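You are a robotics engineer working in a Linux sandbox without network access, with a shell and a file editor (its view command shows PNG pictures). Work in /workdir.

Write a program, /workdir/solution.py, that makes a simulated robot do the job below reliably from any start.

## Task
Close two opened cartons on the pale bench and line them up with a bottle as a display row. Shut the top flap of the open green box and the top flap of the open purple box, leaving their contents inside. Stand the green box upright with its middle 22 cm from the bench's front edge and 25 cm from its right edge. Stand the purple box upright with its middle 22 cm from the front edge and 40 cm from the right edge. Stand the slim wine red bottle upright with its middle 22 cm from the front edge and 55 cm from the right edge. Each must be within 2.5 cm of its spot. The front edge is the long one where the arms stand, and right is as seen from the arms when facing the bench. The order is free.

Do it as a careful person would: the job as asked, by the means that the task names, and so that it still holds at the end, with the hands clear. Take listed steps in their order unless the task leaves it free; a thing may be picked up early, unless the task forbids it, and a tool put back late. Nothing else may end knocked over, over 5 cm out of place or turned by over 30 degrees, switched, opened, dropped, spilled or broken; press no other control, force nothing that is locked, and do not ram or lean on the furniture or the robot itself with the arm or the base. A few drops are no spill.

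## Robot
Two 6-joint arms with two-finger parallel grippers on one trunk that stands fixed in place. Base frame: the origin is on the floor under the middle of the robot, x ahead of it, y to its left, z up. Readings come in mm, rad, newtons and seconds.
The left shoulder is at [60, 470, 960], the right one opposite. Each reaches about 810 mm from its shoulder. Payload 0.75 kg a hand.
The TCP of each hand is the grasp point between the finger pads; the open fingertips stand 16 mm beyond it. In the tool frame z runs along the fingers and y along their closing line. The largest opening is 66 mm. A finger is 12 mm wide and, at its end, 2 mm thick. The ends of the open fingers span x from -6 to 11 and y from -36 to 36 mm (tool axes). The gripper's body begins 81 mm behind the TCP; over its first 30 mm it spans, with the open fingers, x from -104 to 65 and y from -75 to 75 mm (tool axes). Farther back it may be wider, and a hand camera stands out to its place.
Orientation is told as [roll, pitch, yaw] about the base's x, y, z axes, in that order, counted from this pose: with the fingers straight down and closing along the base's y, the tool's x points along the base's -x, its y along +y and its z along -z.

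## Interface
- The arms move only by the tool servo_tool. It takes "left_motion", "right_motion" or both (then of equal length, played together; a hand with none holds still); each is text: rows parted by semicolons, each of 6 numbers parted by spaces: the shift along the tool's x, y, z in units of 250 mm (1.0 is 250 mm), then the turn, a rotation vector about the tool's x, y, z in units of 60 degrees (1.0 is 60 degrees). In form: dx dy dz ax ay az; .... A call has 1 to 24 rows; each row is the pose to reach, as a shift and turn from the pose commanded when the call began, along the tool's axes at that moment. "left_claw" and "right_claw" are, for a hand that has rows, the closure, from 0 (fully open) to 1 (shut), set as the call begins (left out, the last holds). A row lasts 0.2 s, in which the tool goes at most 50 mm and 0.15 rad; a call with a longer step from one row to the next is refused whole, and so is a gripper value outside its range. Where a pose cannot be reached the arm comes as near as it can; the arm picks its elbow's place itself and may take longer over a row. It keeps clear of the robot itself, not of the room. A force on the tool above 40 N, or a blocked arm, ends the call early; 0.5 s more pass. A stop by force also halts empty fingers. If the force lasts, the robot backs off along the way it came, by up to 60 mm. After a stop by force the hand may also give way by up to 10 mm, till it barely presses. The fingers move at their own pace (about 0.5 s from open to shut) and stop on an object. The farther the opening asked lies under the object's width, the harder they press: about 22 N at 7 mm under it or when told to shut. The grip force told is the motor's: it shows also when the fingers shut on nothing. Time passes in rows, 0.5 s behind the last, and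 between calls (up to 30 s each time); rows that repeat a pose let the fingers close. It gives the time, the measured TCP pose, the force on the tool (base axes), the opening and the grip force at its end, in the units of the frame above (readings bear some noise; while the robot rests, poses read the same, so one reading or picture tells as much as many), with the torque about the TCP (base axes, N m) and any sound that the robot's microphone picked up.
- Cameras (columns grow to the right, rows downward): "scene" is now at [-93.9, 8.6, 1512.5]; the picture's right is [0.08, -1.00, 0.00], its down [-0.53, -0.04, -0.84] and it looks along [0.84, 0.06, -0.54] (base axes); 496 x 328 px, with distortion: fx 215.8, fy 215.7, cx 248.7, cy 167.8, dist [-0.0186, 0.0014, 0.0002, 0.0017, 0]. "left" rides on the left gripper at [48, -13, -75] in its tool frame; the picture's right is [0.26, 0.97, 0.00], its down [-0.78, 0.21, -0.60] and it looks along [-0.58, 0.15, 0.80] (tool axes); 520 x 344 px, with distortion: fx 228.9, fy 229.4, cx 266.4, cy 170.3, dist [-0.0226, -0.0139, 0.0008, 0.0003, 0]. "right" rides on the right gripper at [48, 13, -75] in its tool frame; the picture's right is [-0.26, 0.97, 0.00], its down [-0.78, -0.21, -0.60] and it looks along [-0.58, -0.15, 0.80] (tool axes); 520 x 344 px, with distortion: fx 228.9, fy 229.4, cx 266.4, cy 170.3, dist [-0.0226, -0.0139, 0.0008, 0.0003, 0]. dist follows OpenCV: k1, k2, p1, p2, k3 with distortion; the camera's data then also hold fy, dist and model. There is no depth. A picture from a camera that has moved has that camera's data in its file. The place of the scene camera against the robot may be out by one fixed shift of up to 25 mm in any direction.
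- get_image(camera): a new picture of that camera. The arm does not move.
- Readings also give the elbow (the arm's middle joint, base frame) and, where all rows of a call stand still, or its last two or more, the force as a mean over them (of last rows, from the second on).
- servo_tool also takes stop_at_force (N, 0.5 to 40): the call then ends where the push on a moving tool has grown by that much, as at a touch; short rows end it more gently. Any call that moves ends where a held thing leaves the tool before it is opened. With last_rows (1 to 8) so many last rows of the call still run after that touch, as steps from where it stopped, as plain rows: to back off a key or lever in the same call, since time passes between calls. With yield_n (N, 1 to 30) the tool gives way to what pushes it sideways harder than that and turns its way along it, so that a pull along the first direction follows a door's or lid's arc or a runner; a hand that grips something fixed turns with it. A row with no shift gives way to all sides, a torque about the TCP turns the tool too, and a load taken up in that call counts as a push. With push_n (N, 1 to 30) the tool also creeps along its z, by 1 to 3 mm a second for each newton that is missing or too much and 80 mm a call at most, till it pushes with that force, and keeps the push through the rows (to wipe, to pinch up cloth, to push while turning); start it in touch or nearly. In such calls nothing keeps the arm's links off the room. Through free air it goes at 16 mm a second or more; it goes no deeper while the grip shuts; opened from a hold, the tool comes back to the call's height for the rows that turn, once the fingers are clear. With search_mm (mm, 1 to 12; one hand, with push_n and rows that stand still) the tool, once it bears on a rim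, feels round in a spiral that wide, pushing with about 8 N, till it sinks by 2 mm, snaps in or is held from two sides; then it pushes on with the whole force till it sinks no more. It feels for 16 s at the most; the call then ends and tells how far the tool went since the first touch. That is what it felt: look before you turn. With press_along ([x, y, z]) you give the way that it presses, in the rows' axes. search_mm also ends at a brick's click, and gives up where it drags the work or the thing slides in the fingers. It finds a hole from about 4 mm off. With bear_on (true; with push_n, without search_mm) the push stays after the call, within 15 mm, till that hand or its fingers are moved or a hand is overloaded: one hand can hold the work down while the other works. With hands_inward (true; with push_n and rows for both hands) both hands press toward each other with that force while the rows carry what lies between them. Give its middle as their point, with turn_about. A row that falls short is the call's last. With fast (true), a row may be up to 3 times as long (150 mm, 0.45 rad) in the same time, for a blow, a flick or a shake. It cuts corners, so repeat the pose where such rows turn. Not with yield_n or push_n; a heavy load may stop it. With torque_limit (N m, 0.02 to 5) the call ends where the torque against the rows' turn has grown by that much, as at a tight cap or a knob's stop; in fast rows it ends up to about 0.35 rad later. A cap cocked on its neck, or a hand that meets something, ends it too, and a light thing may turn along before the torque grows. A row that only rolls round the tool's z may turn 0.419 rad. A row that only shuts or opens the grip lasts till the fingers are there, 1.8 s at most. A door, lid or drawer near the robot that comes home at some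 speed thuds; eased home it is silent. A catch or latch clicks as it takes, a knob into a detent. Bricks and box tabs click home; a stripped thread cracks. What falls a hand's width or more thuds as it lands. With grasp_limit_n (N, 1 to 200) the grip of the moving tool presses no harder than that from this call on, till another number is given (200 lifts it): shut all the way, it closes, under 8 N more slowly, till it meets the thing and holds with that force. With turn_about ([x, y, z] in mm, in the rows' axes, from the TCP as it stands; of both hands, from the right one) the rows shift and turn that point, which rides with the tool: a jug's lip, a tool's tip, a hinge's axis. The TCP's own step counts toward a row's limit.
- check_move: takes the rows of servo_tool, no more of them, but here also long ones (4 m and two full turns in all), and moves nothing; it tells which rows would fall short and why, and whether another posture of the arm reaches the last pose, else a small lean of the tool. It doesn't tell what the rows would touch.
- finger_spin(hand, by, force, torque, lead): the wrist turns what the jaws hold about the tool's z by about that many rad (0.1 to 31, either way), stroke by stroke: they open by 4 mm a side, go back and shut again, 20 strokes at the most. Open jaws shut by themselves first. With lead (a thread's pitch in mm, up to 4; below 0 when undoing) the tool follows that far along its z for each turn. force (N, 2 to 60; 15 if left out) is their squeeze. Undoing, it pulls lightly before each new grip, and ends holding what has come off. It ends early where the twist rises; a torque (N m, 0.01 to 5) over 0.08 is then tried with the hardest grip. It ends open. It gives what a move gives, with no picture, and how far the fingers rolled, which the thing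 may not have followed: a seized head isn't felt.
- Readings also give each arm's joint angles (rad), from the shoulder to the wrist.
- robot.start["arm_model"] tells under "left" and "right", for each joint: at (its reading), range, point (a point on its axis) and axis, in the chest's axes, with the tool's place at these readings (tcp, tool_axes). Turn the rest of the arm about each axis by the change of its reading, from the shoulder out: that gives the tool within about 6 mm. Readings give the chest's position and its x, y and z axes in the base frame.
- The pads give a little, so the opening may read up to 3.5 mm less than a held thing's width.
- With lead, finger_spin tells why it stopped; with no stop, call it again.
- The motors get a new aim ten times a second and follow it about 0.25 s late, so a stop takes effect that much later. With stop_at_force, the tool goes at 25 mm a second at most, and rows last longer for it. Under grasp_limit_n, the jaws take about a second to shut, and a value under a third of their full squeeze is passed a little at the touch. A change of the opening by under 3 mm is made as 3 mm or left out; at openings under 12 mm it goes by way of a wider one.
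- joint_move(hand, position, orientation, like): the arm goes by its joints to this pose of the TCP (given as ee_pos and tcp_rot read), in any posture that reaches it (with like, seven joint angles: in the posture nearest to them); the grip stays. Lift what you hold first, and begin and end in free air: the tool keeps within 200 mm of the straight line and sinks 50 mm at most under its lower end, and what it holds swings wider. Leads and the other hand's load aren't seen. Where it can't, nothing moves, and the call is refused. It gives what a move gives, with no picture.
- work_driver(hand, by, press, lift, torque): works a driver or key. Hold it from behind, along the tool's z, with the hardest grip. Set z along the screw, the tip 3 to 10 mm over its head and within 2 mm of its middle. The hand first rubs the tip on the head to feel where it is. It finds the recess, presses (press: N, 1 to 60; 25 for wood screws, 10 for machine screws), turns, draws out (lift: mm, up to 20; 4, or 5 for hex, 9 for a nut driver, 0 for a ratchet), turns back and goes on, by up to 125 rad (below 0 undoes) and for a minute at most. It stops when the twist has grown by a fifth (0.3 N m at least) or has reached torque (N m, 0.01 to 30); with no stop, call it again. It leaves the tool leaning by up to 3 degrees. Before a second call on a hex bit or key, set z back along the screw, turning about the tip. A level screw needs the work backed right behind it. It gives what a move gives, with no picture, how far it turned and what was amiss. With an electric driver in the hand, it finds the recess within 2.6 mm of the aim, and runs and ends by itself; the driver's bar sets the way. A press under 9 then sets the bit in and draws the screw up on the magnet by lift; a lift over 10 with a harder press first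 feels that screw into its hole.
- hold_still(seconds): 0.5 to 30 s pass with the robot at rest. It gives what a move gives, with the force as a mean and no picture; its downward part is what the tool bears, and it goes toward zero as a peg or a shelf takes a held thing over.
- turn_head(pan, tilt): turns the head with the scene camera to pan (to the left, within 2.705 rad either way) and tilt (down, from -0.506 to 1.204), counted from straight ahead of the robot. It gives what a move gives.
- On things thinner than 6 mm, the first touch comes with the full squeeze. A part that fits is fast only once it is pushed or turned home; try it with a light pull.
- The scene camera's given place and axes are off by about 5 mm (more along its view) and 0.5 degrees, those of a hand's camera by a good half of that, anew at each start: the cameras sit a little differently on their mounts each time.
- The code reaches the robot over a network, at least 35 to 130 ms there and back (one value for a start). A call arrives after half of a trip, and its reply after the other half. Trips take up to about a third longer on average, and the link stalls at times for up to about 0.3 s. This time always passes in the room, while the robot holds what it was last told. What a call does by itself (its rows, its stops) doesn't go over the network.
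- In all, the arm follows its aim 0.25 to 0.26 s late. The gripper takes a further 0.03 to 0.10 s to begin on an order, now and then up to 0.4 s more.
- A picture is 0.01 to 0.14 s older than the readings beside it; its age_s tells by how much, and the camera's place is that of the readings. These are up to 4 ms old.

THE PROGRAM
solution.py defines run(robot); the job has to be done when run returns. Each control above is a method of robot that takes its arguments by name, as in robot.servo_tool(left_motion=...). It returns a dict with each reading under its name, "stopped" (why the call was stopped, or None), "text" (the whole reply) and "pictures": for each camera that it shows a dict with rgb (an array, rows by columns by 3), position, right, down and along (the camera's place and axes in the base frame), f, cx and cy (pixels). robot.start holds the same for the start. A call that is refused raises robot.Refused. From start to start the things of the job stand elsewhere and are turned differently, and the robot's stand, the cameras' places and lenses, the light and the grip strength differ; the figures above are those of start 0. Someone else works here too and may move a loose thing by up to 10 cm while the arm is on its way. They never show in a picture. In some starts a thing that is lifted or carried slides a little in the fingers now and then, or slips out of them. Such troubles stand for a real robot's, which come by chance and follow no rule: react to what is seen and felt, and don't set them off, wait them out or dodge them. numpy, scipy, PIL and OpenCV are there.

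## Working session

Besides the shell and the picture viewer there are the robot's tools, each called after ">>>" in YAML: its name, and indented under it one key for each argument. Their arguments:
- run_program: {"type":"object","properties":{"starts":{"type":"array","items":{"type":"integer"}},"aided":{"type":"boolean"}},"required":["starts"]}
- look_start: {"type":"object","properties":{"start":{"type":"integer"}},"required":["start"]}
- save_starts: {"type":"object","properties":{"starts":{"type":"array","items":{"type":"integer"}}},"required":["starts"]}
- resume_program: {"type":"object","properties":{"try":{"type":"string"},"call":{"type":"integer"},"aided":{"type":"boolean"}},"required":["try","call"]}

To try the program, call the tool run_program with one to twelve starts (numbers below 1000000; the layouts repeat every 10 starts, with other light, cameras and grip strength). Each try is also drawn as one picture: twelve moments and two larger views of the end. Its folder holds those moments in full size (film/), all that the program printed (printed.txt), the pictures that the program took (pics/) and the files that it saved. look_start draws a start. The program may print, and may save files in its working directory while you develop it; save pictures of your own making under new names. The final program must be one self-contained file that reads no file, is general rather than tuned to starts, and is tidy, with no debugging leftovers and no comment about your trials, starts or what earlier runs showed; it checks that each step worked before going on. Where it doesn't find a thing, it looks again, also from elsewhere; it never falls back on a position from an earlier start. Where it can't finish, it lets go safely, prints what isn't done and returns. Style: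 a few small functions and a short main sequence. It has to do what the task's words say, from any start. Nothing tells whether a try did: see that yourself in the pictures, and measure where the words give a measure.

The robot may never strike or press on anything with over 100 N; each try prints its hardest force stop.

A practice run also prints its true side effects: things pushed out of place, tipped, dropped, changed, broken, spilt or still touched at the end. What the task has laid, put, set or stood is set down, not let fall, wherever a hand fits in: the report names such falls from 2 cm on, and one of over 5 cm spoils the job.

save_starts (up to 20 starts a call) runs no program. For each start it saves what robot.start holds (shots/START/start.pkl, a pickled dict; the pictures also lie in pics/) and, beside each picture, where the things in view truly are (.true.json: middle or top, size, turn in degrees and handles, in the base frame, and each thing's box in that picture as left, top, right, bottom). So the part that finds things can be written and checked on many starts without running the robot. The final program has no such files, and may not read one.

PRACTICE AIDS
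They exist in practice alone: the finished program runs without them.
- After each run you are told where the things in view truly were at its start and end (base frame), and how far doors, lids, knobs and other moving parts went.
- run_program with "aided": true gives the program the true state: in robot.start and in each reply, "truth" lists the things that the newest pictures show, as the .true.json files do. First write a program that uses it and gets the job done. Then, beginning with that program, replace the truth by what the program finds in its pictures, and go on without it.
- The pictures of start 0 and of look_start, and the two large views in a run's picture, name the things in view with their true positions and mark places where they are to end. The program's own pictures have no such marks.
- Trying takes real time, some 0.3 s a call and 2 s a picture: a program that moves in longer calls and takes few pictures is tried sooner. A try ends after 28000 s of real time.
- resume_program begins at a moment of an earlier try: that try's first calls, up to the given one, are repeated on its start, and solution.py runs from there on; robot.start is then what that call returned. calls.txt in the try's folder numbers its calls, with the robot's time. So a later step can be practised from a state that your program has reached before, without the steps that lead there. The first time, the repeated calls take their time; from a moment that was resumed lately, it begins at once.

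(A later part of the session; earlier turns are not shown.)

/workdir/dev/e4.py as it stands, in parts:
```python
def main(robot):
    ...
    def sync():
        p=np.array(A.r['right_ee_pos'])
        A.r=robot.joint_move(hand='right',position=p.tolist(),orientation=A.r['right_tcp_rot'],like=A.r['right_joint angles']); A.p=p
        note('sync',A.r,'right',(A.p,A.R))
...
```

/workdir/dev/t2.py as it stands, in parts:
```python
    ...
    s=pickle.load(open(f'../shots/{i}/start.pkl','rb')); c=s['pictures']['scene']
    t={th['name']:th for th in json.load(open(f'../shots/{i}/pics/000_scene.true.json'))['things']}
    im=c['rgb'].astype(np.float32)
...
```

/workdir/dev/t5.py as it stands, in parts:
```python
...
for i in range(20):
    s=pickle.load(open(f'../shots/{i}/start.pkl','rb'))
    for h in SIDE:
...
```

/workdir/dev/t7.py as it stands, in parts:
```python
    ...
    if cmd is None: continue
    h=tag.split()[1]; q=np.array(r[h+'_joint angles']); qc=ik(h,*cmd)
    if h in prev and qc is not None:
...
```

>>> run_program:
  starts: [14]
  aided: true

```text
start 14: the program ran to its end; ended at 42 s after 24 calls; force stops 0; side effects: none; picture: runs/007_start14/film.png
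truly, at the start (base frame, mm): locked wine red rinse bottle middle [415.0, 174.0, 987.0], turned -110.0 degrees; bench front strip top [470.0, 300.0, 860.0], turned -90.0 degrees; sage green hair oil box flap middle [517.0, 54.0, 1034.0], turned to 120.0 degrees (shut 0.0, open 160.0); plum shampoo box flap middle [497.0, -89.0, 1099.0], turned to 120.0 degrees (shut 0.0, open 160.0); plum shampoo box middle [497.0, -130.0, 966.0], turned 0.0 degrees; sage green hair oil box middle [517.0, 20.0, 936.0], turned 0.0 degrees
truly, at the end (base frame, mm): locked wine red rinse bottle middle [415.0, 174.0, 987.0], turned -110.0 degrees; bench front strip top [470.0, 300.0, 860.0], turned -90.0 degrees; sage green hair oil box flap middle [517.0, 54.0, 1034.0], turned to 120.0 degrees (shut 0.0, open 160.0); plum shampoo box flap middle [497.0, -89.0, 1099.0], turned to 120.0 degrees (shut 0.0, open 160.0); plum shampoo box middle [497.0, -130.0, 966.0], turned 0.0 degrees; sage green hair oil box middle [517.0, 20.0, 936.0], turned 0.0 degrees; repair shampoo flask middle [497.0, -130.0, 964.0], turned 0.0 degrees
truly, parts that move: sage green hair oil box flap turns from 0 (shut) to 160 (open) degrees: 120 at the start, 120 to 120 on the way, 120 at the end; plum shampoo box flap turns from 0 (shut) to 160 (open) degrees: 120 at the start, 120 to 120 on the way, 120 at the end
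centre': [517.0, 54.0, 1034.0], 'handles': [[517.0, 64.0, 1050.0]], 'moves': 'turns', 'axis': [-1.0, 0.0, 0.0], 'pivot': [517.0, 43.0, 1013.0], 'now': 120.0, 'shut_open': [0.0, 160.0]}, {'name': 'plum shampoo box flap', 'centre': [497.0, -89.0, 1099.0], 'handles': [[497.0, -77.0, 1119.0]], 'moves': 'turns', 'axis': [-1.0, 0.0, 0.0], 'pivot': [497.0, -103.0, 1074.0], 'now': 120.0, 'shut_open': [0.0, 160.0]}, {'name': 'plum shampoo box', 'centre': [497.0, -130.0, 966.0], 'size': [76.0, 54.0, 213.0], 'yaw': 0.0, 'tilt': 0, 'foot_top_z': [860.0, 1073.0]}, {'name': 'sage green hair oil box', 'centre': [517.0, 20.0, 936.0], 'size': [56.0, 45.0, 152.0], 'yaw': 0.0, 'tilt': 0, 'foot_top_z': [860.0, 1012.0]}, {'name': 'repair shampoo flask', 'centre': [497.0, -130.0, 964.0], 'size': [69.0, 47.0, 202.0], 'yaw': 0.0, 'tilt': 0, 'foot_top_z': [863.0, 1065.0]}, {'name': 'hair oil flask', 'centre': [517.0, 20.0, 933.0], 'size': [49.0, 38.0, 141.0], 'yaw': 0.0, 'tilt': 0, 'foot_top_z': [863.0, 1004.0]}], 'pictures': {}}
[10] move right  t=20.9  pos=[300.1, -329.1, 1047.3] F=[8.9, 9.7, 1.3] open=66.0 gf=0.0 err=[ 0.1  0.9 -2.7]
[11] move right  t=22.3  pos=[258.2, -338.5, 1000.5] F=[5.2, -0.3, 7.9] open=66.0 gf=0.1 err=[-1.8  1.5  0.5]
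[12] move right  t=23.9  pos=[241.3, -253.2, 971.1] F=[2.8, -12.4, 2.1] open=66.0 gf=0.0 err=[ 1.3 -3.2 -3.9]
[13] move right  t=25.5  pos=[201.8, -154.1, 971.4] F=[4.0, -12.8, 1.6] open=66.0 gf=0.0 err=[ 1.8 -4.1 -3.6]
[14] move right  t=28.9  pos=[332.5, -379.3, 1217.9] F=[-1.7, 4.3, -8.9] open=66.0 gf=0.0 err=[  2.5   0.7 -12.1]
0.9601130018421347
[15] move right  t=32.3  pos=[402.6, 1.7, 1170.6] F=[-6.3, -24.8, -10.3] open=66.0 gf=0.0 err=[ 2.6  1.7 -9.4]
0.8480931843773435
[16] move right  t=33.5  pos=[439.2, 1.5, 1170.5] F=[-10.7, -25.2, -9.8] open=66.0 gf=0.0 err=[-0.8  1.5 -9.5]
0.9601130018421347
[17] move right  t=34.6  pos=[403.4, 9.5, 1152.9] F=[10.5, 27.7, 6.1] open=66.0 gf=0.1 err=[  3.4   9.5 -27.1]
0.6891867949756793
[18] move right  t=35.6  pos=[402.6, 30.3, 1171.3] F=[-8.3, -30.5, -12.3] open=66.0 gf=0.0 err=[ 2.6  0.3 -8.7]
0.5369994272481261
[19] move right  t=36.6  pos=[402.7, 31.6, 1190.3] F=[-7.1, -28.2, -11.0] open=66.0 gf=0.1 err=[ 2.7  1.6 -9.7]
0.7475885824830867
[20] move right  t=37.8  pos=[403.8, 36.2, 1139.0] F=[9.6, 34.1, 8.0] open=66.0 gf=0.1 err=[  3.8   6.2 -31. ]
2.136367753256786
[21] move right  t=41.6  pos=[331.4, -375.3, 1226.3] F=[1.8, 9.2, 8.9] open=66.0 gf=0.1 err=[ 1.4  4.7 -3.7]
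[22] img t=None
```

```bash
cd /workdir; head -12 runs/007_start14/printed.txt | cut -c1-520
```

```text
q [0.86, -0.8, 0.0, 2.14, -1.07, 0.99, -2.05]
[0] jmove right t=5.4  pos=[338.2, -403.8, 1214.1] F=[6.1, 6.6, 10.4] open=66.0 gf=0.0 err=[ 0.8  1.8 -0.9] | locked [415, 174, 987] y-110.0 t0 | sage flap 120.0 | plum flap 120.0 | plum [497, -130, 966] y0.0 t0 | sage [517, 20, 936] y0.0 t0
[1] jmove right t=6.8  pos=[330.5, -378.6, 1228.1] F=[5.0, 6.3, 9.7] open=66.0 gf=0.1 err=[ 0.5  1.4 -1.9]
[2] move right  t=8.6  pos=[417.1, -329.4, 1155.8] F=[-1.9, 1.9, 6.2] open=66.0 gf=0.0 err=[-2.9  0.6  5.8]
[3] move right  t=9.7 stopped in row 2 (right hand): the force on the tool changed by as much as was asked; the commanded pose now lies on the row's line, as far along as the tool got pos=[417.1, -329.4, 1155.3] F=[-3.9, -1.2, -0.4] open=66.0 gf=0.1 err=[ -2.9   0.6 -74.7] <<stopped in row 2 (right hand): the force on the tool changed by as much as was asked; the commanded pose now lies on the row's line, as far along as the tool got>>
[4] move right  t=11.5  pos=[333.7, -377.9, 1223.6] F=[5.4, -0.4, -9.1] open=66.0 gf=0.0 err=[ 3.7  2.1 -6.4]
[5] move right  t=13.3  pos=[421.6, -330.9, 1153.0] F=[-3.5, 1.7, 6.1] open=66.0 gf=0.1 err=[ 1.6 -0.9  3. ]
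[6] move right  t=14.4 stopped in row 2 (right hand): the force on the tool changed by as much as was asked; the commanded pose now lies on the row's line, as far along as the tool got pos=[424.9, -330.3, 1146.5] F=[4.3, -0.5, -4.6] open=66.0 gf=0.0 err=[-95.1  -0.3  46.5] <<stopped in row 2 (right hand): the force on the tool changed by as much as was asked; the commanded pose now lies on the row's line, as far along as the tool got>>
[7] sync t=15.2  pos=[424.6, -330.0, 1145.2] F=[-1.0, 2.0, 3.0] open=66.0 gf=0.1 err=[-0.3  0.3 -1.3]
[8] move right  t=17.0  pos=[332.9, -375.8, 1218.4] F=[4.6, -1.8, -9.3] open=66.0 gf=0.1 err=[  2.9   4.2 -11.6]
[9] move right  t=18.8  pos=[417.9, -328.0, 1149.1] F=[-2.3, 1.9, 6.3] open=66.0 gf=0.1 err=[-2.1  2.  -0.9]
{'stopped': None, 'text': 'right hand would fall short: row 2 (row 2: the arm is stretched; short by 577.0 mm and 0.0 rad; no clear posture reaches the last pose from here)', 'right hand would fall short': 'row 2 (row 2: the arm is stretched; short by 577.0 mm and 0.0 rad; no clear posture reaches the last pose from here)', 'truth': [{'name': 'locked wine red rinse bottle', 'centre': [415.0, 174.0, 987.0], 'size': [50.0, 60.0, 255.0], 'yaw': -110.0, 'tilt': 0, 'foot_top_z': [860.0, 1115.0]}, {'name': 'bench front s
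```

```bash
cd /workdir/dev; cat > sol.py <<'EOF'
"""Shut two cartons and stand them in a row with a bottle.

Lengths are in mm, angles in rad. Places are in the base frame as the scene camera sees it; each
arm learns from its own camera how its readings differ from that. A hand pose is
(x, y, z, heading, pitch) of the fingers, with the hand camera on top.
"""
import heapq
import itertools
from dataclasses import dataclass, replace

import cv2
import numpy as np
from scipy.optimize import least_squares
from scipy.spatial import ConvexHull
from scipy.spatial.transform import Rotation

DEG = np.pi / 180
BENCH_Z = 860.0
FREE_DEPTH = 300.0          # the bench is kept clear this far from its front edge
PARKING = [(220, 100), (110, 100), (220, 720), (100, 760), (90, 280), (90, 480)]
TOLERANCE = 14.0            # a thing farther than this from its spot is moved
GRIP_PITCH = 15 * DEG
CARRY_HEIGHT = 16.0
FLAP_SHUT = 5 * DEG
MAX_STEPS = 24


class Trouble(Exception):
    """A step did not go as planned; the hand withdraws and the job is planned anew."""


# ------------------------------------------------------------------ the things

@dataclass(frozen=True)
class Thing:
    name: str
    size: tuple             # depth, width between the fingers, height
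    grip: float             # height at which it is gripped
    spot: tuple             # its goal, from the bench's front and right edges
    flap: float = None      # angle of a box's flap, which is hinged on the box's +y side
    pose: tuple = None      # x, y, yaw

    @property
    def is_box(self):
        return self.flap is not None

    @property
    def is_open(self):
        return self.is_box and self.flap > FLAP_SHUT


THINGS = [Thing("green box", (56.4, 42.1, 152.3), 112, (220, 250), flap=120 * DEG),
          Thing("purple box", (76.0, 53.7, 213.5), 155, (220, 400), flap=120 * DEG),
          Thing("bottle", (49.0, 49.0, 255.0), 150, (220, 550))]
BOTTLE_PROFILE = [(22, 0), (24.6, 5), (24.6, 185), (22, 200), (14, 212)]    # radius, height


def flat_turn(angle):
    c, s = np.cos(angle), np.sin(angle)
    return np.array([[c, -s, 0], [s, c, 0], [0, 0, 1]])


def to_world(points, pose):
    """Points of something that stands on the bench at pose (x, y, yaw), in the base frame."""
    return np.asarray(points) @ flat_turn(pose[2]).T + [pose[0], pose[1], BENCH_Z]


def to_local(points, pose):
    return (np.asarray(points) - [pose[0], pose[1], BENCH_Z]) @ flat_turn(pose[2])


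def grid(*axes):
    return np.array(list(itertools.product(*axes)), float)


def vertices(thing):
    depth, width, height = thing.size
    if thing.is_box:
        return grid((-depth / 2, depth / 2), (-width / 2, width / 2), (0, height))
    return np.array([(r * np.cos(a), r * np.sin(a), z) for r, z in BOTTLE_PROFILE
                     for a in np.arange(24) * np.pi / 12])


def edge_samples(points):
    """Points along the edges of a convex solid, with their directions and both faces' normals."""
    hull, rows = ConvexHull(points), []
    normals = hull.equations[:, :3]
    for (i, k), j in np.ndenumerate(hull.neighbors):
        if i < j and normals[i] @ normals[j] < 0.99999:
            a, b = points[np.delete(hull.simplices[i], k)]
            length = np.linalg.norm(b - a)
            rows += [np.r_[p, (b - a) / length, normals[i], normals[j]]
                     for p in np.linspace(a, b, int(length / 6) + 3)[1:-1]]
    return np.split(np.array(rows), 4, axis=1)


EDGES = {thing.name: edge_samples(vertices(thing)) for thing in THINGS}


def outline(thing, eye):
    """The silhouette and creases that can be seen from eye, in the thing's own frame."""
    points, directions, first, second = EDGES[thing.name]
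    sight = to_local(eye, thing.pose) - points
    a, b = (sight * first).sum(1) > 0, (sight * second).sum(1) > 0
    seen = (a != b) | (a & ((first * second).sum(1) < 0.1))
    return points[seen], directions[seen]


def segments(*lines):
    """Points and directions along lines given as (start, end, number of points)."""
    points = [np.linspace(a, b, n) for a, b, n in lines]
    steps = np.vstack([np.gradient(p, axis=0) for p in points])
    return np.vstack(points), steps / np.linalg.norm(steps, axis=1)[:, None]


BENCH_EDGES = segments(((0, 15, 0), (0, 900, 0), 70), ((15, 0, 0), (480, 0, 0), 40))


# ------------------------------------------------------------------ seeing

class View:
    """A picture, white-balanced on the bench, with its camera and the pixels the robot hides."""

    def __init__(self, picture, axes=None, eye=None):
        self.lens = picture
        self.axes = np.array([picture[k] for k in ("right", "down", "along")]).T if axes is None else axes
        self.eye = np.array(picture["position"], float) if eye is None else eye
        self.image = cv2.GaussianBlur(np.float32(picture["rgb"]), (0, 0), 0.8)
        self.hidden = np.zeros(self.image.shape[:2], np.uint8)
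        pixels = self.project(grid(range(340, 660, 8), range(-380, 500, 8), [BENCH_Z]))
        colours = sample(self.image, pixels[self.shows(pixels)])
        order = np.argsort(colours.sum(1))
        self.image /= colours[order[int(0.7 * len(order)):int(0.95 * len(order))]].mean(0)

    def project(self, points, axes=None, eye=None):
        p = (points - (self.eye if eye is None else eye)) @ (self.axes if axes is None else axes)
        depth = np.maximum(p[..., 2], 0.45 * np.hypot(p[..., 0], p[..., 1]) + 1e-6)
        x, y = p[..., 0] / depth, p[..., 1] / depth
        (k1, k2, p1, p2, k3), r = self.lens["dist"], x * x + y * y
        radial = 1 + r * (k1 + r * (k2 + r * k3))
        u = x * radial + 2 * p1 * x * y + p2 * (r + 2 * x * x)
        v = y * radial + 2 * p2 * x * y + p1 * (r + 2 * y * y)
        return np.stack([self.lens["f"] * u + self.lens["cx"], self.lens["fy"] * v + self.lens["cy"]], -1)

    def shows(self, pixels):
        inside = ((pixels > 2) & (pixels < np.array(self.hidden.shape[::-1]) - 3)).all(-1)
        return inside & (sample(self.hidden, pixels) == 0)

    def find_edges(self, points, directions, reach):
        """For model edge points: the nearest edge in the picture, its normal and a weight."""
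        pixels = self.project(points)
        normals = (self.project(points + directions) - pixels)[:, ::-1] * [1, -1]
        normals /= np.linalg.norm(normals, axis=1)[:, None] + 1e-9
        steps = np.arange(-reach - 1, reach + 1.01, 0.5)
        across = np.float32(pixels[:, None] + normals[:, None] * steps[:, None])
        profile = cv2.remap(self.image, across, None, cv2.INTER_CUBIC, borderMode=cv2.BORDER_REPLICATE)
        slope = np.linalg.norm(profile[:, 2:] - profile[:, :-2], axis=2)
        before, at, after, steps = slope[:, :-2], slope[:, 1:-1], slope[:, 2:], steps[2:-2]
        peaks = (at >= before) & (at > after) & self.shows(across[:, 2:-2])
        score = peaks * np.minimum(at, 0.25) * np.exp(-0.75 * (steps / reach) ** 2)
        best = np.arange(len(pixels)), score.argmax(1)
        fine = np.clip((before - after)[best] / ((before - 2 * at + after)[best] - 1e-9), -1, 1) / 4
        weights = np.clip((score[best] - 0.03) / 0.12, 0, 1) * self.shows(pixels)
        return pixels + normals * (steps[best[1]] + fine)[:, None], normals, weights

    def evidence(self, thing):
        """Per pixel: +1 where it has the thing's colour, negative where it shows bare bench."""
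        smooth = cv2.GaussianBlur(self.image, (0, 0), 0.8)
        r, g, b = np.moveaxis(np.log(smooth + 0.05), 2, 0)
        if thing.name == "green box":
            hue = np.minimum((g - np.maximum(r, b) - 0.02) / 0.06, (-0.45 - g) / 0.2)
        elif thing.name == "purple box":
            hue = np.minimum((np.minimum(r, b) - g - 0.08) / 0.12, (0.5 - r + b) / 0.15)
        else:
            hue = np.minimum((r - b - 0.1) / 0.2, (r - g - 1.8 * (b - g)) / 0.1)
            hue = np.minimum(hue, (0.4 - g + b) / 0.1)
        hue = np.clip(hue, 0, 1)
        bare = np.clip((smooth.min(2) - 0.6) / 0.2, 0, 1) * (1 - hue)
        return np.float32(hue - 0.4 * bare)


def sample(image, pixels):
    columns = np.clip(np.rint(pixels[..., 0]), 0, image.shape[1] - 1).astype(int)
    rows = np.clip(np.rint(pixels[..., 1]), 0, image.shape[0] - 1).astype(int)
    return image[rows, columns]


def search(view, thing, places):
    """Where among places (x, y) the standing thing covers most of its colour, and how much."""
    depth, width, height = np.ptp(vertices(thing), axis=0)
    yaw = thing.pose[2] if thing.pose else 0.0
    body = grid((-0.35, 0.35), (-0.35, 0, 0.35), np.linspace(0.02, 0.98, 12)) * (depth, width, height)
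    pixels = view.project(to_world(body, (0, 0, yaw)) + np.c_[places, np.zeros(len(places))][:, None])
    scores = (sample(view.evidence(thing), pixels) * view.shows(pixels)).mean(1)
    best = places[scores.argmax()]
    good = (scores >= scores.max() - 0.02) & (np.linalg.norm(places - best, axis=1) < 30)
    return replace(thing, pose=(*places[good].mean(0), yaw)), scores.max()


def align(view, parts, reaches, camera_play=(0,) * 6, pivot=None):
    """Fit edge models, and the view's camera, to the picture.

    parts holds (edges as a function of pose, pose, play of the pose); a play is the expected
    error, 0 for what is fixed. Gives the poses and, for each, the share of its edges that match.
    """
    axes, eye = view.axes, view.eye
    pivot = eye if pivot is None else pivot
    play = np.r_[camera_play, np.ravel([part[2] for part in parts])]
    starts, free = np.array([part[1] for part in parts], float), play > 0

    def unpack(x):
        change = np.zeros(len(play))
        change[free] = x * play[free]
        turn = Rotation.from_rotvec(change[3:6]).as_matrix()
        return turn @ axes, pivot + change[:3] + turn @ (eye - pivot), starts + change[6:].reshape(-1, 3)

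    def misses(x):
        *camera, poses = unpack(x)
        points = np.vstack([to_world(m[0], pose) for m, pose in zip(models, poses)])
        return ((view.project(points, *camera) - found) * normals).sum(1)

    x, poses = np.zeros(free.sum()), starts
    for reach in reaches:
        models = [part[0](pose) for part, pose in zip(parts, poses)]
        points = np.vstack([to_world(m[0], pose) for m, pose in zip(models, poses)])
        directions = np.vstack([m[1] @ flat_turn(pose[2]).T for m, pose in zip(models, poses)])
        found, normals, weights = view.find_edges(points, directions, reach)
        for scale in (reach, reach / 2):
            trust = np.sqrt(weights) / (1 + (misses(x) / scale) ** 2) / (reach / 2)
            x = least_squares(lambda x: np.r_[trust * misses(x), x], x, max_nfev=3).x
        view.axes, view.eye, poses = unpack(x)
    cuts = np.cumsum([len(m[0]) for m in models])[:-1]
    hits = np.split((weights > 0) * np.exp(-(misses(x) / 1.5) ** 2), cuts)
    shown = np.split(view.shows(view.project(points)), cuts)
    return [tuple(pose) for pose in poses], [h.sum() / max(s.sum(), 20) for h, s in zip(hits, shown)]


def as_part(view, thing, shift, turn):
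    play = (shift, shift, turn * DEG * thing.is_box)
    return lambda pose: outline(replace(thing, pose=pose), view.eye), thing.pose, play


def find_bench(view):
    """Pose of the bench's front right corner, from where the pale top ends."""
    pale = np.clip(view.image.min(2), 0.5, 0.85)
    xs, ys = np.arange(120, 700, 4), np.arange(-800, 400, 4)
    plane = grid(xs, ys, [0]).reshape(len(xs), len(ys), 3)
    options = []
    for yaw in np.arange(-12, 13) * DEG:
        top = sample(pale, view.project(to_world(plane, (0, 0, yaw))))
        front = np.median((top[4:] - top[:-4])[:90, ys > -250], axis=1)
        i = front.argmax() + 2
        right = np.median((top[:, 4:] - top[:, :-4])[i + 4:i + 60, :160], axis=0)
        corner = to_world([xs[i], ys[right.argmax() + 2], 0], (0, 0, yaw))
        sharpness = (top[i + 1] - top[i - 1])[ys > -250].mean()
        options.append((sharpness, min(front.max(), right.max()), (*corner[:2], yaw)))
    _, contrast, pose = max(options)
    if contrast < 0.08:
        raise Trouble("the bench's edges are not seen")
    return pose


def find_thing(view, thing, bench):
    """The thing where it stands on the front of the bench, or None."""
    places = to_world(grid(range(20, 380, 6), range(20, 1000, 6), [0]), bench)[:, :2]
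    thing, score = search(view, thing, places)
    if score < 0.3:
        return None
    x, y, yaw = thing.pose
    fits = []
    for turn in (0, -15, 15, -30, 30) if thing.is_box else (0,):
        guess = replace(thing, pose=(x, y, yaw + turn * DEG))
        (pose,), (match,) = align(view, [as_part(view, guess, 20, 10)], (5, 3, 2, 2))
        fits.append((match - 0.1 * abs(pose[2] - yaw), pose))
    match, pose = max(fits)
    return replace(thing, pose=pose) if match > 0.45 else None


def flap_angle(view, box):
    """The angle at which a raised flap's three free edges all show, or 0 where none does."""
    depth, width, height = box.size
    angles, support = np.arange(8, 165, 2) * DEG, []
    for angle in angles:
        across = np.array([0, -np.cos(angle), np.sin(angle)]) * (width - 1)
        front, back = (np.array([x, width / 2, height]) for x in (-depth / 2, depth / 2))
        points, directions = segments((front + 0.4 * across, front + across, 10),
                                      (back + 0.4 * across, back + across, 10),
                                      (front + across, back + across, 10))
        points = to_world(points, box.pose)
        _, _, weights = view.find_edges(points, directions @ flat_turn(box.pose[2]).T, 2)
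        support.append((weights > 0).reshape(3, -1).mean(1).min())
    return angles[np.argmax(support)] if max(support) > 0.7 else 0.0


def mouth_shows(view, box):
    """Whether the dark inside of the box is seen where its lid belongs."""
    depth, width, height = box.size
    span = np.linspace(-0.4, 0.4, 12)
    lid = to_world(grid(span * depth, span * width, [height]), box.pose)
    face = to_world(grid([-depth / 2], span * width, height - np.arange(5, 30, 4)), box.pose)
    lid, face = (np.percentile(sample(view.image, view.project(p)).mean(1), 30) for p in (lid, face))
    return lid < (0.5 if box.name == "green box" else 1.05 * face)


# ------------------------------------------------------------------ the arms

UPPER_ARM, FOREARM, HAND = np.array([60.0, 0, 300]), 300.0, 200.0
MAX_REACH = 572.0           # shoulder to wrist; beyond it joint friction reads like a collision
JOINT_LOW = np.array([-2.0, -1.6, 0.3, -2.9, 0.25, -2.9])
JOINT_HIGH = np.array([2.0, 1.15, 2.95, 2.9, 2.05, 2.9])
# Balls (x, y, z, radius in the tool's frame) that cover a shut finger and the rest of the hand.
FINGER_BALLS = np.array([(4, 2, 10, 6), (4, 5, -6, 9), (3, 9, -24, 14), (3, 17, -52, 22)], float)
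HAND_BALLS = np.array([(x, y, -100, 25) for x in (-15, 15) for y in (-54, -18, 18, 54)]
                      + [(48, -13, -95, 22), (48, 13, -95, 22), (-48, 0, -115, 26), (-80, 0, -108, 32),
                         (0, 0, -145, 42), (0, 0, -200, 52)], float)
# Edges of the open finger on the tool's +y side: its end, its lower and its upper rim.
FINGER_RIMS = [((7.5, 33, 15.3), (-0.3, 33, 15.3), 5), ((-3.5, 33, 4.8), (-14.3, 33, -48), 16),
               ((11.5, 33.6, 5.5), (16.3, 42.6, -17), 12)]
FINGER_EDGES = segments(*[(np.multiply(a, m), np.multiply(b, m), n)
                          for a, b, n in FINGER_RIMS for m in ((1, 1, 1), (1, -1, 1))])
FINGER_HULL = np.array([(11, 32, 16), (-1.3, 33, 15.3), (-15.7, 33, -55), (-20, 33, -74), (0, 75, -70),
                        (24, 57, -50), (17, 43.8, -20)])


def tool_axes(poses):
    poses = np.atleast_2d(poses)
    return Rotation.from_euler("ZYZ", np.c_[poses[:, 3], poses[:, 4] + np.pi / 2, np.full(len(poses), np.pi)])


def between(poses, step):
    """Poses at most step apart along the straight lines through the given ones."""
    path = [np.asarray(poses[0], float)]
    for a, b in zip(poses, poses[1:]):
        length = np.linalg.norm(np.subtract(b, a) * [1, 1, 1, HAND, HAND])
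        path += list(np.linspace(a, b, int(length / step) + 2)[1:])
    return np.array(path)


class JointLag:
    """Learns how far each soft joint rests from its command, by direction of travel, reach and load."""

    def __init__(self):
        self.direction = np.zeros(6)
        self.weights = np.outer([0.003, 0, 0.007, 0.004, 0.004, 0.004], [0, 1, 0, 0, 0])
        self.weights[1] = -0.019, 0.017, -0.022, 0.006, -0.010
        self.cover = np.tile(np.diag([0.006, 0.002, 0.005, 0.002, 0.005]) ** 2, (6, 1, 1))

    @staticmethod
    def features(q, direction, load):
        reach = (60 * np.cos(q[1]) + 300 * np.sin(q[1]) + FOREARM * np.sin(q[1] + q[2])) / 400 - 1
        return np.c_[np.ones(6), direction, np.full(6, reach), reach * direction, np.full(6, load * (reach + 1))]

    def command(self, start, path, load):
        """Joint commands that make the joints follow path."""
        commands = []
        for q in path:
            moving = np.abs(q - start) > 0.002
            self.direction = np.where(moving, np.sign(q - start), self.direction)
            start = np.where(moving, q, start)
            commands.append(q + (self.weights * self.features(q, self.direction, load)).sum(1))
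        return np.array(commands)

    def learn(self, command, before, after, load):
        """A Kalman step for each joint that has moved."""
        for j, f in enumerate(self.features(after, self.direction, load)):
            if abs(after[j] - before[j]) > 0.003:
                self.cover[j, 0, 0] += 0.001 ** 2
                gain = self.cover[j] @ f / (f @ self.cover[j] @ f + 0.002 ** 2)
                self.weights[j] += gain * np.clip(command[j] - after[j] - self.weights[j] @ f, -0.015, 0.015)
                self.cover[j] -= np.outer(gain, f @ self.cover[j])


class Arm:
    def __init__(self, robot, side):
        self.robot, self.side, self.reply = robot, side, robot.start
        sign = 1.0 if side == "right" else -1.0
        self.signs = np.array([sign, 1, 1, sign, 1, sign])
        self.shoulder = np.array([60, -470 * sign, 960])
        self.rest = np.array([330, -380 * sign, 1230, 0, GRIP_PITCH])
        self.offset, self.twist = np.zeros(3), Rotation.identity()      # true pose against the read one
        self.lag, self.loaded = JointLag(), False
        self.commanded = self.forward(self.joints())

    def read(self, name):
        return np.array(self.reply[f"{self.side}_{name}"], float)

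    def joints(self):
        return np.delete(self.read("joint angles"), 2) * self.signs

    def read_axes(self):
        return Rotation.from_euler("xyz", self.read("tcp_rot")) * Rotation.from_euler("y", np.pi)

    def pose(self):
        x, y, z = (self.twist * self.read_axes()).apply([0, 0, 1])
        return np.r_[self.read("ee_pos") + self.offset, np.arctan2(y, x), -np.arcsin(z)]

    def forward(self, q):
        upper = Rotation.from_euler("ZY", q[:2])
        fore = upper * Rotation.from_euler("Y", q[2])
        tool = fore * Rotation.from_euler("ZYZ", q[3:])
        return self.shoulder + upper.apply(UPPER_ARM) + fore.apply([0, 0, FOREARM]) + tool.apply([0, 0, HAND]), tool

    def inverse(self, poses):
        """Joint angles, elbow places and shoulder-to-wrist distances for the poses."""
        tool = self.twist.inv() * tool_axes(poses)
        wrist = poses[:, :3] - self.offset - tool.apply([0, 0, HAND]) - self.shoulder
        reach, upper = np.linalg.norm(wrist, axis=1), np.linalg.norm(UPPER_ARM)
        swing, slant = np.arctan2(wrist[:, 1], wrist[:, 0]), np.arccos(wrist[:, 2] / reach)
        a, b = (np.arccos(np.clip((near ** 2 + reach ** 2 - far ** 2) / (2 * near * reach), -1, 1))
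                for near, far in ((upper, FOREARM), (FOREARM, upper)))
        lift = slant - a - np.arctan2(UPPER_ARM[0], UPPER_ARM[2])
        fore = Rotation.from_euler("ZY", np.c_[swing, slant + b])
        q = np.c_[swing, lift, slant + b - lift, (fore.inv() * tool).as_euler("ZYZ")]
        return q, self.shoulder + self.offset + wrist - fore.apply([0, 0, FOREARM]), reach

    def reaches(self, poses, slack=0.0):
        q, _, reach = self.inverse(poses)
        return (reach.max() < MAX_REACH + slack and ((q > JOINT_LOW) & (q < JOINT_HIGH)).all()
                and np.abs(np.diff(q, axis=0)).max(initial=0) < 0.4)

    def balls(self, poses, opening):
        """Balls (x, y, z, radius) that cover hand and arm at each of the poses."""
        finger = FINGER_BALLS + [0, opening / 2, 0, 0]
        hand = np.vstack([finger, finger * [1, -1, 1, 1], HAND_BALLS])
        centres = poses[:, None, :3] + np.einsum("nij,kj->nki", tool_axes(poses).as_matrix(), hand[:, :3])
        elbow = self.inverse(poses)[1]
        links = np.vstack([np.linspace(elbow, end, 9) for end in (centres[:, -1], self.shoulder + 0 * elbow)])
        return np.vstack([np.c_[centres.reshape(-1, 3), np.tile(hand[:, 3], len(poses))],
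                          np.c_[links.reshape(-1, 3), np.full(18 * len(poses), 42)]])

    def send(self, commands, claw=None):
        """Play joint commands as rows of servo_tool, split so that no row is too long."""
        targets = [self.commanded]
        for place, axes in map(self.forward, commands):
            last, last_axes = targets[-1]
            turn = (last_axes.inv() * axes).as_rotvec()
            count = int(max(np.linalg.norm(place - last) / 45, np.linalg.norm(turn) / 0.13)) + 1
            targets += [(last + (place - last) * t, last_axes * Rotation.from_rotvec(turn * t))
                        for t in np.arange(1, count + 1) / count]
        for first in range(1, len(targets), 24):
            part, (origin, axes) = targets[first:first + 24], self.commanded
            rows = [np.r_[axes.inv().apply(p - origin) / 250, (axes.inv() * a).as_rotvec() / (60 * DEG)]
                    for p, a in part]
            order = {f"{self.side}_motion": "; ".join(" ".join(f"{v:.5f}" for v in row) for row in rows)}
            if claw is not None:
                order[f"{self.side}_claw"] = claw
            self.reply, self.commanded = self.robot.servo_tool(**order), part[-1]
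            if self.reply["stopped"] or "out of reach" in self.reply["text"]:
                reason = self.reply["stopped"] or "a pose was out of reach"
                self.anchor()
                raise Trouble(f"{self.side} arm: {reason}")

    def anchor(self):
        """After a call has ended early, command the pose that the arm is in."""
        self.commanded, self.lag.direction = (self.read("ee_pos"), self.read_axes()), np.zeros(6)
        try:
            self.reply = self.robot.joint_move(hand=self.side, position=self.read("ee_pos").tolist(),
                                               orientation=self.read("tcp_rot").tolist(),
                                               like=self.read("joint angles").tolist())
        except self.robot.Refused:
            pass

    def follow(self, path, claw=None, free=True):
        before = self.joints()
        commands = self.lag.command(before, np.vstack([path, path[-1:]]), self.loaded)
        self.send(commands, claw)
        if free:
            self.lag.learn(commands[-1], before, self.joints(), self.loaded)

    def move(self, *poses, speed=130, claw=None, free=True):
        """Go through the poses in straight lines; free tells that nothing is to be touched."""
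        path = between([self.pose(), *poses], speed * 0.2)[1:]
        if self.inverse(path)[2].max() > MAX_REACH + 22:
            raise Trouble(f"{self.side} arm: too far to reach")
        self.follow(self.inverse(path)[0], claw, free)

    def unfold(self):
        """Swing from the start posture to the rest pose."""
        self.follow(np.linspace(self.joints(), self.inverse(self.rest[None])[0][0], 20)[1:], claw=0)

    def set_claw(self, closure):
        """Open or shut the fingers while the joints sit unstrained where they are."""
        self.lag.direction = np.zeros(6)
        self.follow(np.tile(self.joints(), (5, 1)), claw=closure, free=False)


# ------------------------------------------------------------------ keeping track

class World:
    """What is known of the bench and the things, and the looking that keeps it true."""

    def __init__(self, robot):
        self.robot = robot
        self.arms = [Arm(robot, "right"), Arm(robot, "left")]
        self.things = {thing.name: thing for thing in THINGS}
        self.bench = None
        self.head_shift, self.head_twist = np.zeros(3), np.eye(3)
        self.calibrated = set()

    def picture(self, camera):
        return self.robot.get_image(camera=camera)["pictures"][camera]

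    def scene_view(self):
        view = View(self.picture("scene"))
        view.axes, view.eye = self.head_twist @ view.axes, view.eye + self.head_shift
        for arm in self.arms:
            balls = arm.balls(arm.pose()[None], arm.read("opening"))
            depths = (balls[:, :3] - view.eye) @ view.axes[:, 2]
            for (u, v), radius, depth in zip(view.project(balls[:, :3]), balls[:, 3], depths):
                cv2.circle(view.hidden, (round(u), round(v)), int(view.lens["f"] * (radius + 8) / max(depth, 250)), 1, -1)
        return view

    def measure_bench(self, view):
        """Find the bench, and the scene camera's height over it from the things' known sizes."""
        (bench,), _ = align(view, [(lambda _: BENCH_EDGES, find_bench(view), (20, 20, 2 * DEG))], (3, 2))
        things = [find_thing(view, thing, bench) for thing in self.things.values()]
        if None in things:
            raise Trouble("not all three things are seen standing")
        axes, eye = view.axes, view.eye
        parts = [(lambda _: BENCH_EDGES, bench, (40, 40, 2 * DEG))] + [as_part(view, t, 40, 5) for t in things]
        poses, _ = align(view, parts, (3, 3, 2, 2, 2), (0, 0, 16, 0.4 * DEG, 0.4 * DEG, 0))
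        self.bench, self.head_shift, self.head_twist = poses[0], view.eye - eye, view.axes @ axes.T

    def survey(self):
        """Find all things with the scene camera, from other head angles too if need be."""
        for pan, tilt in ((-0.1, 0.72), (0.2, 0.62), (-0.35, 0.8)):
            self.robot.turn_head(pan=pan, tilt=tilt)
            view = self.scene_view()
            try:
                if self.bench is None:
                    self.measure_bench(view)
                found = {name: find_thing(view, thing, self.bench) for name, thing in self.things.items()}
                self.things.update({name: thing for name, thing in found.items() if thing})
                missing = [name for name, thing in found.items() if not thing]
                if not missing:
                    return
                reason = f"not seen standing: {', '.join(missing)}"
            except Trouble as trouble:
                reason = str(trouble)
        raise Trouble(reason)

    def check_unmoved(self, held=None):
        """Raise if a thing is seen standing somewhere else than it did."""
        view = self.scene_view()
        for name, thing in self.things.items():
            found = name != held and find_thing(view, thing, self.bench)
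            if found and distance(found.pose, thing.pose) > 18:
                self.things[name] = found
                raise Trouble(f"the {name} has been moved")

    def hand_view(self, arm):
        """A hand camera's picture, with the camera's mount measured against the open fingers."""
        view = View(self.picture(arm.side))
        read_axes, place = arm.read_axes().as_matrix(), arm.read("ee_pos")
        view.axes, view.eye = read_axes.T @ view.axes, (view.eye - place) @ read_axes + [0, 0, BENCH_Z]
        align(view, [(lambda _: FINGER_EDGES, (0, 0, 0), (0, 0, 0))], (25, 18, 12, 8, 5, 3, 2),
              (3, 3, 3, 0.3 * DEG, 0.3 * DEG, 0.3 * DEG))
        for mirror in (1, -1):
            corners = view.project(FINGER_HULL * [1, mirror, 1] + [0, 0, BENCH_Z])
            cv2.fillConvexPoly(view.hidden, cv2.convexHull(np.int32(corners)), 1)
        view.hidden = cv2.dilate(view.hidden, np.ones((9, 9), np.uint8))
        axes = arm.twist.as_matrix() @ read_axes
        view.axes, view.eye = axes @ view.axes, place + arm.offset + axes @ (view.eye - [0, 0, BENCH_Z])
        return view

    def sight(self, arm, name):
        """Measure with the hand's camera how the hand truly stands to a thing in front of it."""
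        view, thing = self.hand_view(arm), self.things[name]
        axes, lens_to_tcp = view.axes, arm.pose()[:3] - view.eye
        span = np.arange(-48, 49, 3)
        seen, score = search(view, thing, grid(span, span) + thing.pose[:2])
        if arm not in self.calibrated or distance(seen.pose, thing.pose) > 12:
            view.eye = view.eye + np.r_[np.subtract(thing.pose, seen.pose)[:2], 0]
        turn = (1.0 if arm in self.calibrated else 3.5) * DEG
        _, (match,) = align(view, [as_part(view, thing, 0, 4)], (20, 14, 10, 6, 4),
                            (15, 15, 4, turn, turn, turn), view.eye + lens_to_tcp)
        parts = [as_part(view, thing, 0, 4), (lambda _: BENCH_EDGES, self.bench, (3, 3, 0))]
        parts += [as_part(view, other, 2, 3) for other in self.things.values() if other is not thing]
        poses, matches = align(view, parts, (5, 3, 2, 2), (8, 8, 4, turn, turn, turn), view.eye + lens_to_tcp)
        change = view.axes @ axes.T
        offset = view.eye + change @ lens_to_tcp - arm.read("ee_pos")
        if score < 0.3 or matches[0] < 0.55:
            raise Trouble(f"the {arm.side} hand does not see the {name} where it stood")
        if arm in self.calibrated and np.linalg.norm(offset - arm.offset) > 20:
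            raise Trouble(f"the {name} has been moved")
        arm.offset, arm.twist = offset, Rotation.from_matrix(change) * arm.twist
        self.things[name] = replace(thing, pose=poses[0])
        self.calibrated.add(arm)
        for other in set(self.arms) - self.calibrated:
            other.offset = offset * [1, 1, 0]
        return view

    def inspect(self, arm, name):
        """Sight a thing from above its top, and see how its flap stands."""
        view, thing = self.sight(arm, name), self.things[name]
        if thing.is_box:
            angle = flap_angle(view, thing) or 120 * DEG * mouth_shows(view, thing)
            self.things[name] = replace(thing, flap=angle)
        return self.things[name]

    def on_bench(self, spot):
        return tuple(to_world([*spot, 0], self.bench)[:2])

    def undone(self, things):
        return ([f"the {t.name} is not shut" for t in things.values() if t.is_open]
                + [f"the {t.name} is not at its spot" for t in things.values()
                   if not t.pose or distance(t.pose, self.on_bench(t.spot)) > TOLERANCE])


def distance(a, b):
    return np.hypot(a[0] - b[0], a[1] - b[1])


# ------------------------------------------------------------------ planning

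def gaps(balls, thing):
    """Distance of each ball from a standing thing, its open flap or pump head included."""
    depth, width, height = thing.size
    blocks = [((0, 0, height / 2), (depth / 2, width / 2 + 1, height / 2))]
    if thing.is_open:
        blocks.append(((0, 0.65 * width, height + 26), (depth / 2, 0.35 * width, 26)))
    elif not thing.is_box:
        blocks.append(((0, 0, height - 8), (33, 33, 8)))
    local = to_local(balls[:, :3], thing.pose)
    return np.min([np.linalg.norm(np.maximum(np.abs(local - middle) - half, 0), axis=1)
                   for middle, half in blocks], axis=0) - balls[:, 3]


def is_clear(arm, poses, obstacles, margin, opening=66):
    path = between(poses, 15)
    if not arm.reaches(path, 12 - min(margin, 12)):
        return False
    balls = arm.balls(path, opening)
    return all(gaps(balls, thing).min() > margin for thing in obstacles)


def stations(thing, heading):
    """Hand poses on the way to a thing: to look at it, just in front of it, and around it."""
    depth, _, height = thing.size
    ahead = np.array([np.cos(heading), np.sin(heading)])
    return [np.r_[thing.pose[:2] - ahead * back, BENCH_Z + z, heading, GRIP_PITCH]
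            for back, z in ((depth / 2 + 75, min(height + 20, 235)), (depth / 2 + 32, thing.grip),
                            (4 * thing.is_box, thing.grip))]


def way_in(arm, look, things, margin):
    """A clear way from the arm's rest to a pose, or None."""
    behind = look - np.r_[50 * np.cos(look[3]), 50 * np.sin(look[3]), 0, 0, 0]
    for room in (margin + 30, margin + 15, margin):
        for via in ([], *([np.r_[p[:2], z, p[3:]]] for z in (1140, 1210) for p in (behind, look))):
            if is_clear(arm, [arm.rest, *via, look], things, room):
                return [*via, look]
    return None


def grip_headings(thing):
    if not thing.is_box:
        return np.array([0, -15, 15, -30, 30, -45, 45, -60, 60]) * DEG
    square = (thing.pose[2] + np.pi / 2) % np.pi - np.pi / 2
    return square + np.array([0, 6, -6, 11, -11, 15, -15] if thing.size[1] < 50 else [0, 4, -4]) * DEG


def carry_routes(world, start, goal):
    """Ways over the bench from start to goal, as lists of places in between."""
    (u0, v0, _), (u1, v1, _) = to_local([[*start[:2], 0], [*goal[:2], 0]], world.bench)
    lead = np.clip(v1 - v0, -100, 100) * 0.4
    routes = [[], [(u0, v1)], [(u1, v0)]]
    routes += [[(lane, v0 + cut), (lane, v1 - cut)] for lane in (115, 65) for cut in (lead, 0)]
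    return [[world.on_bench(spot) for spot in route] for route in routes]


def plan_carry(world, arm, things, name, goal, margin, headings=None):
    """Poses with which the arm takes a thing to goal, as (way in, poses while carried), or None."""
    thing, others = things[name], [t for t in things.values() if t.name != name]

    def access(there, heading):
        poses = stations(there, heading)
        return is_clear(arm, poses, others, margin) and way_in(arm, poses[0], others + [there], margin)

    for heading in grip_headings(thing) if headings is None else headings:
        way = access(thing, heading)
        if way:
            break
    else:
        return None
    lift = [0, 0, CARRY_HEIGHT, 0, 0]
    first = stations(thing, heading)[2] + lift
    for final in world.bench[2] + np.array([0, 6, -6, 12, -12, 20, -20, 30, -30]) * DEG:
        placed = replace(thing, pose=(*goal, final))
        last = stations(placed, final)[2] + lift
        for route in carry_routes(world, thing.pose, goal) if access(placed, final) else []:
            poses = np.linspace(first, last, len(route) + 2)
            poses[1:-1, :2] = np.reshape(route, (-1, 2))
            path = between(poses, 15)
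            ends = (thing.size[0] - thing.size[1]) / 2 * np.c_[np.cos(path[:, 3]), np.sin(path[:, 3])]
            load = np.array([(*p, BENCH_Z + 50, 0.6 * thing.size[1]) for s in (-1, 1) for p in path[:, :2] + s * ends])
            if all(gaps(load, t).min() > margin + 8 for t in others) and is_clear(arm, poses, others, margin):
                return way, poses
    return None


def plan_shut(arm, things, name, margin):
    """Poses with which a fingertip folds a flap over, as (way in, poses of the stroke), or None."""
    box, others = things[name], [t for t in things.values() if t.name != name]
    depth, width, height = box.size
    square = grip_headings(box)[0]
    front = -np.sign(np.cos(square - box.pose[2]))
    stroke = [(front * (depth / 2 + 35), width / 2 + 55, 10), (front * 8, width / 2 + 55, 5),
              (front * 8, width / 2 + 22, 0.5 * width), (front * 8, 0, 0.55 * width),
              (front * 8, 13 - width / 2, 18)]
    tips = to_world(np.add(stroke, [0, 0, height]), box.pose)
    look = stations(box, square)[0]
    way = way_in(arm, look, things.values(), margin)
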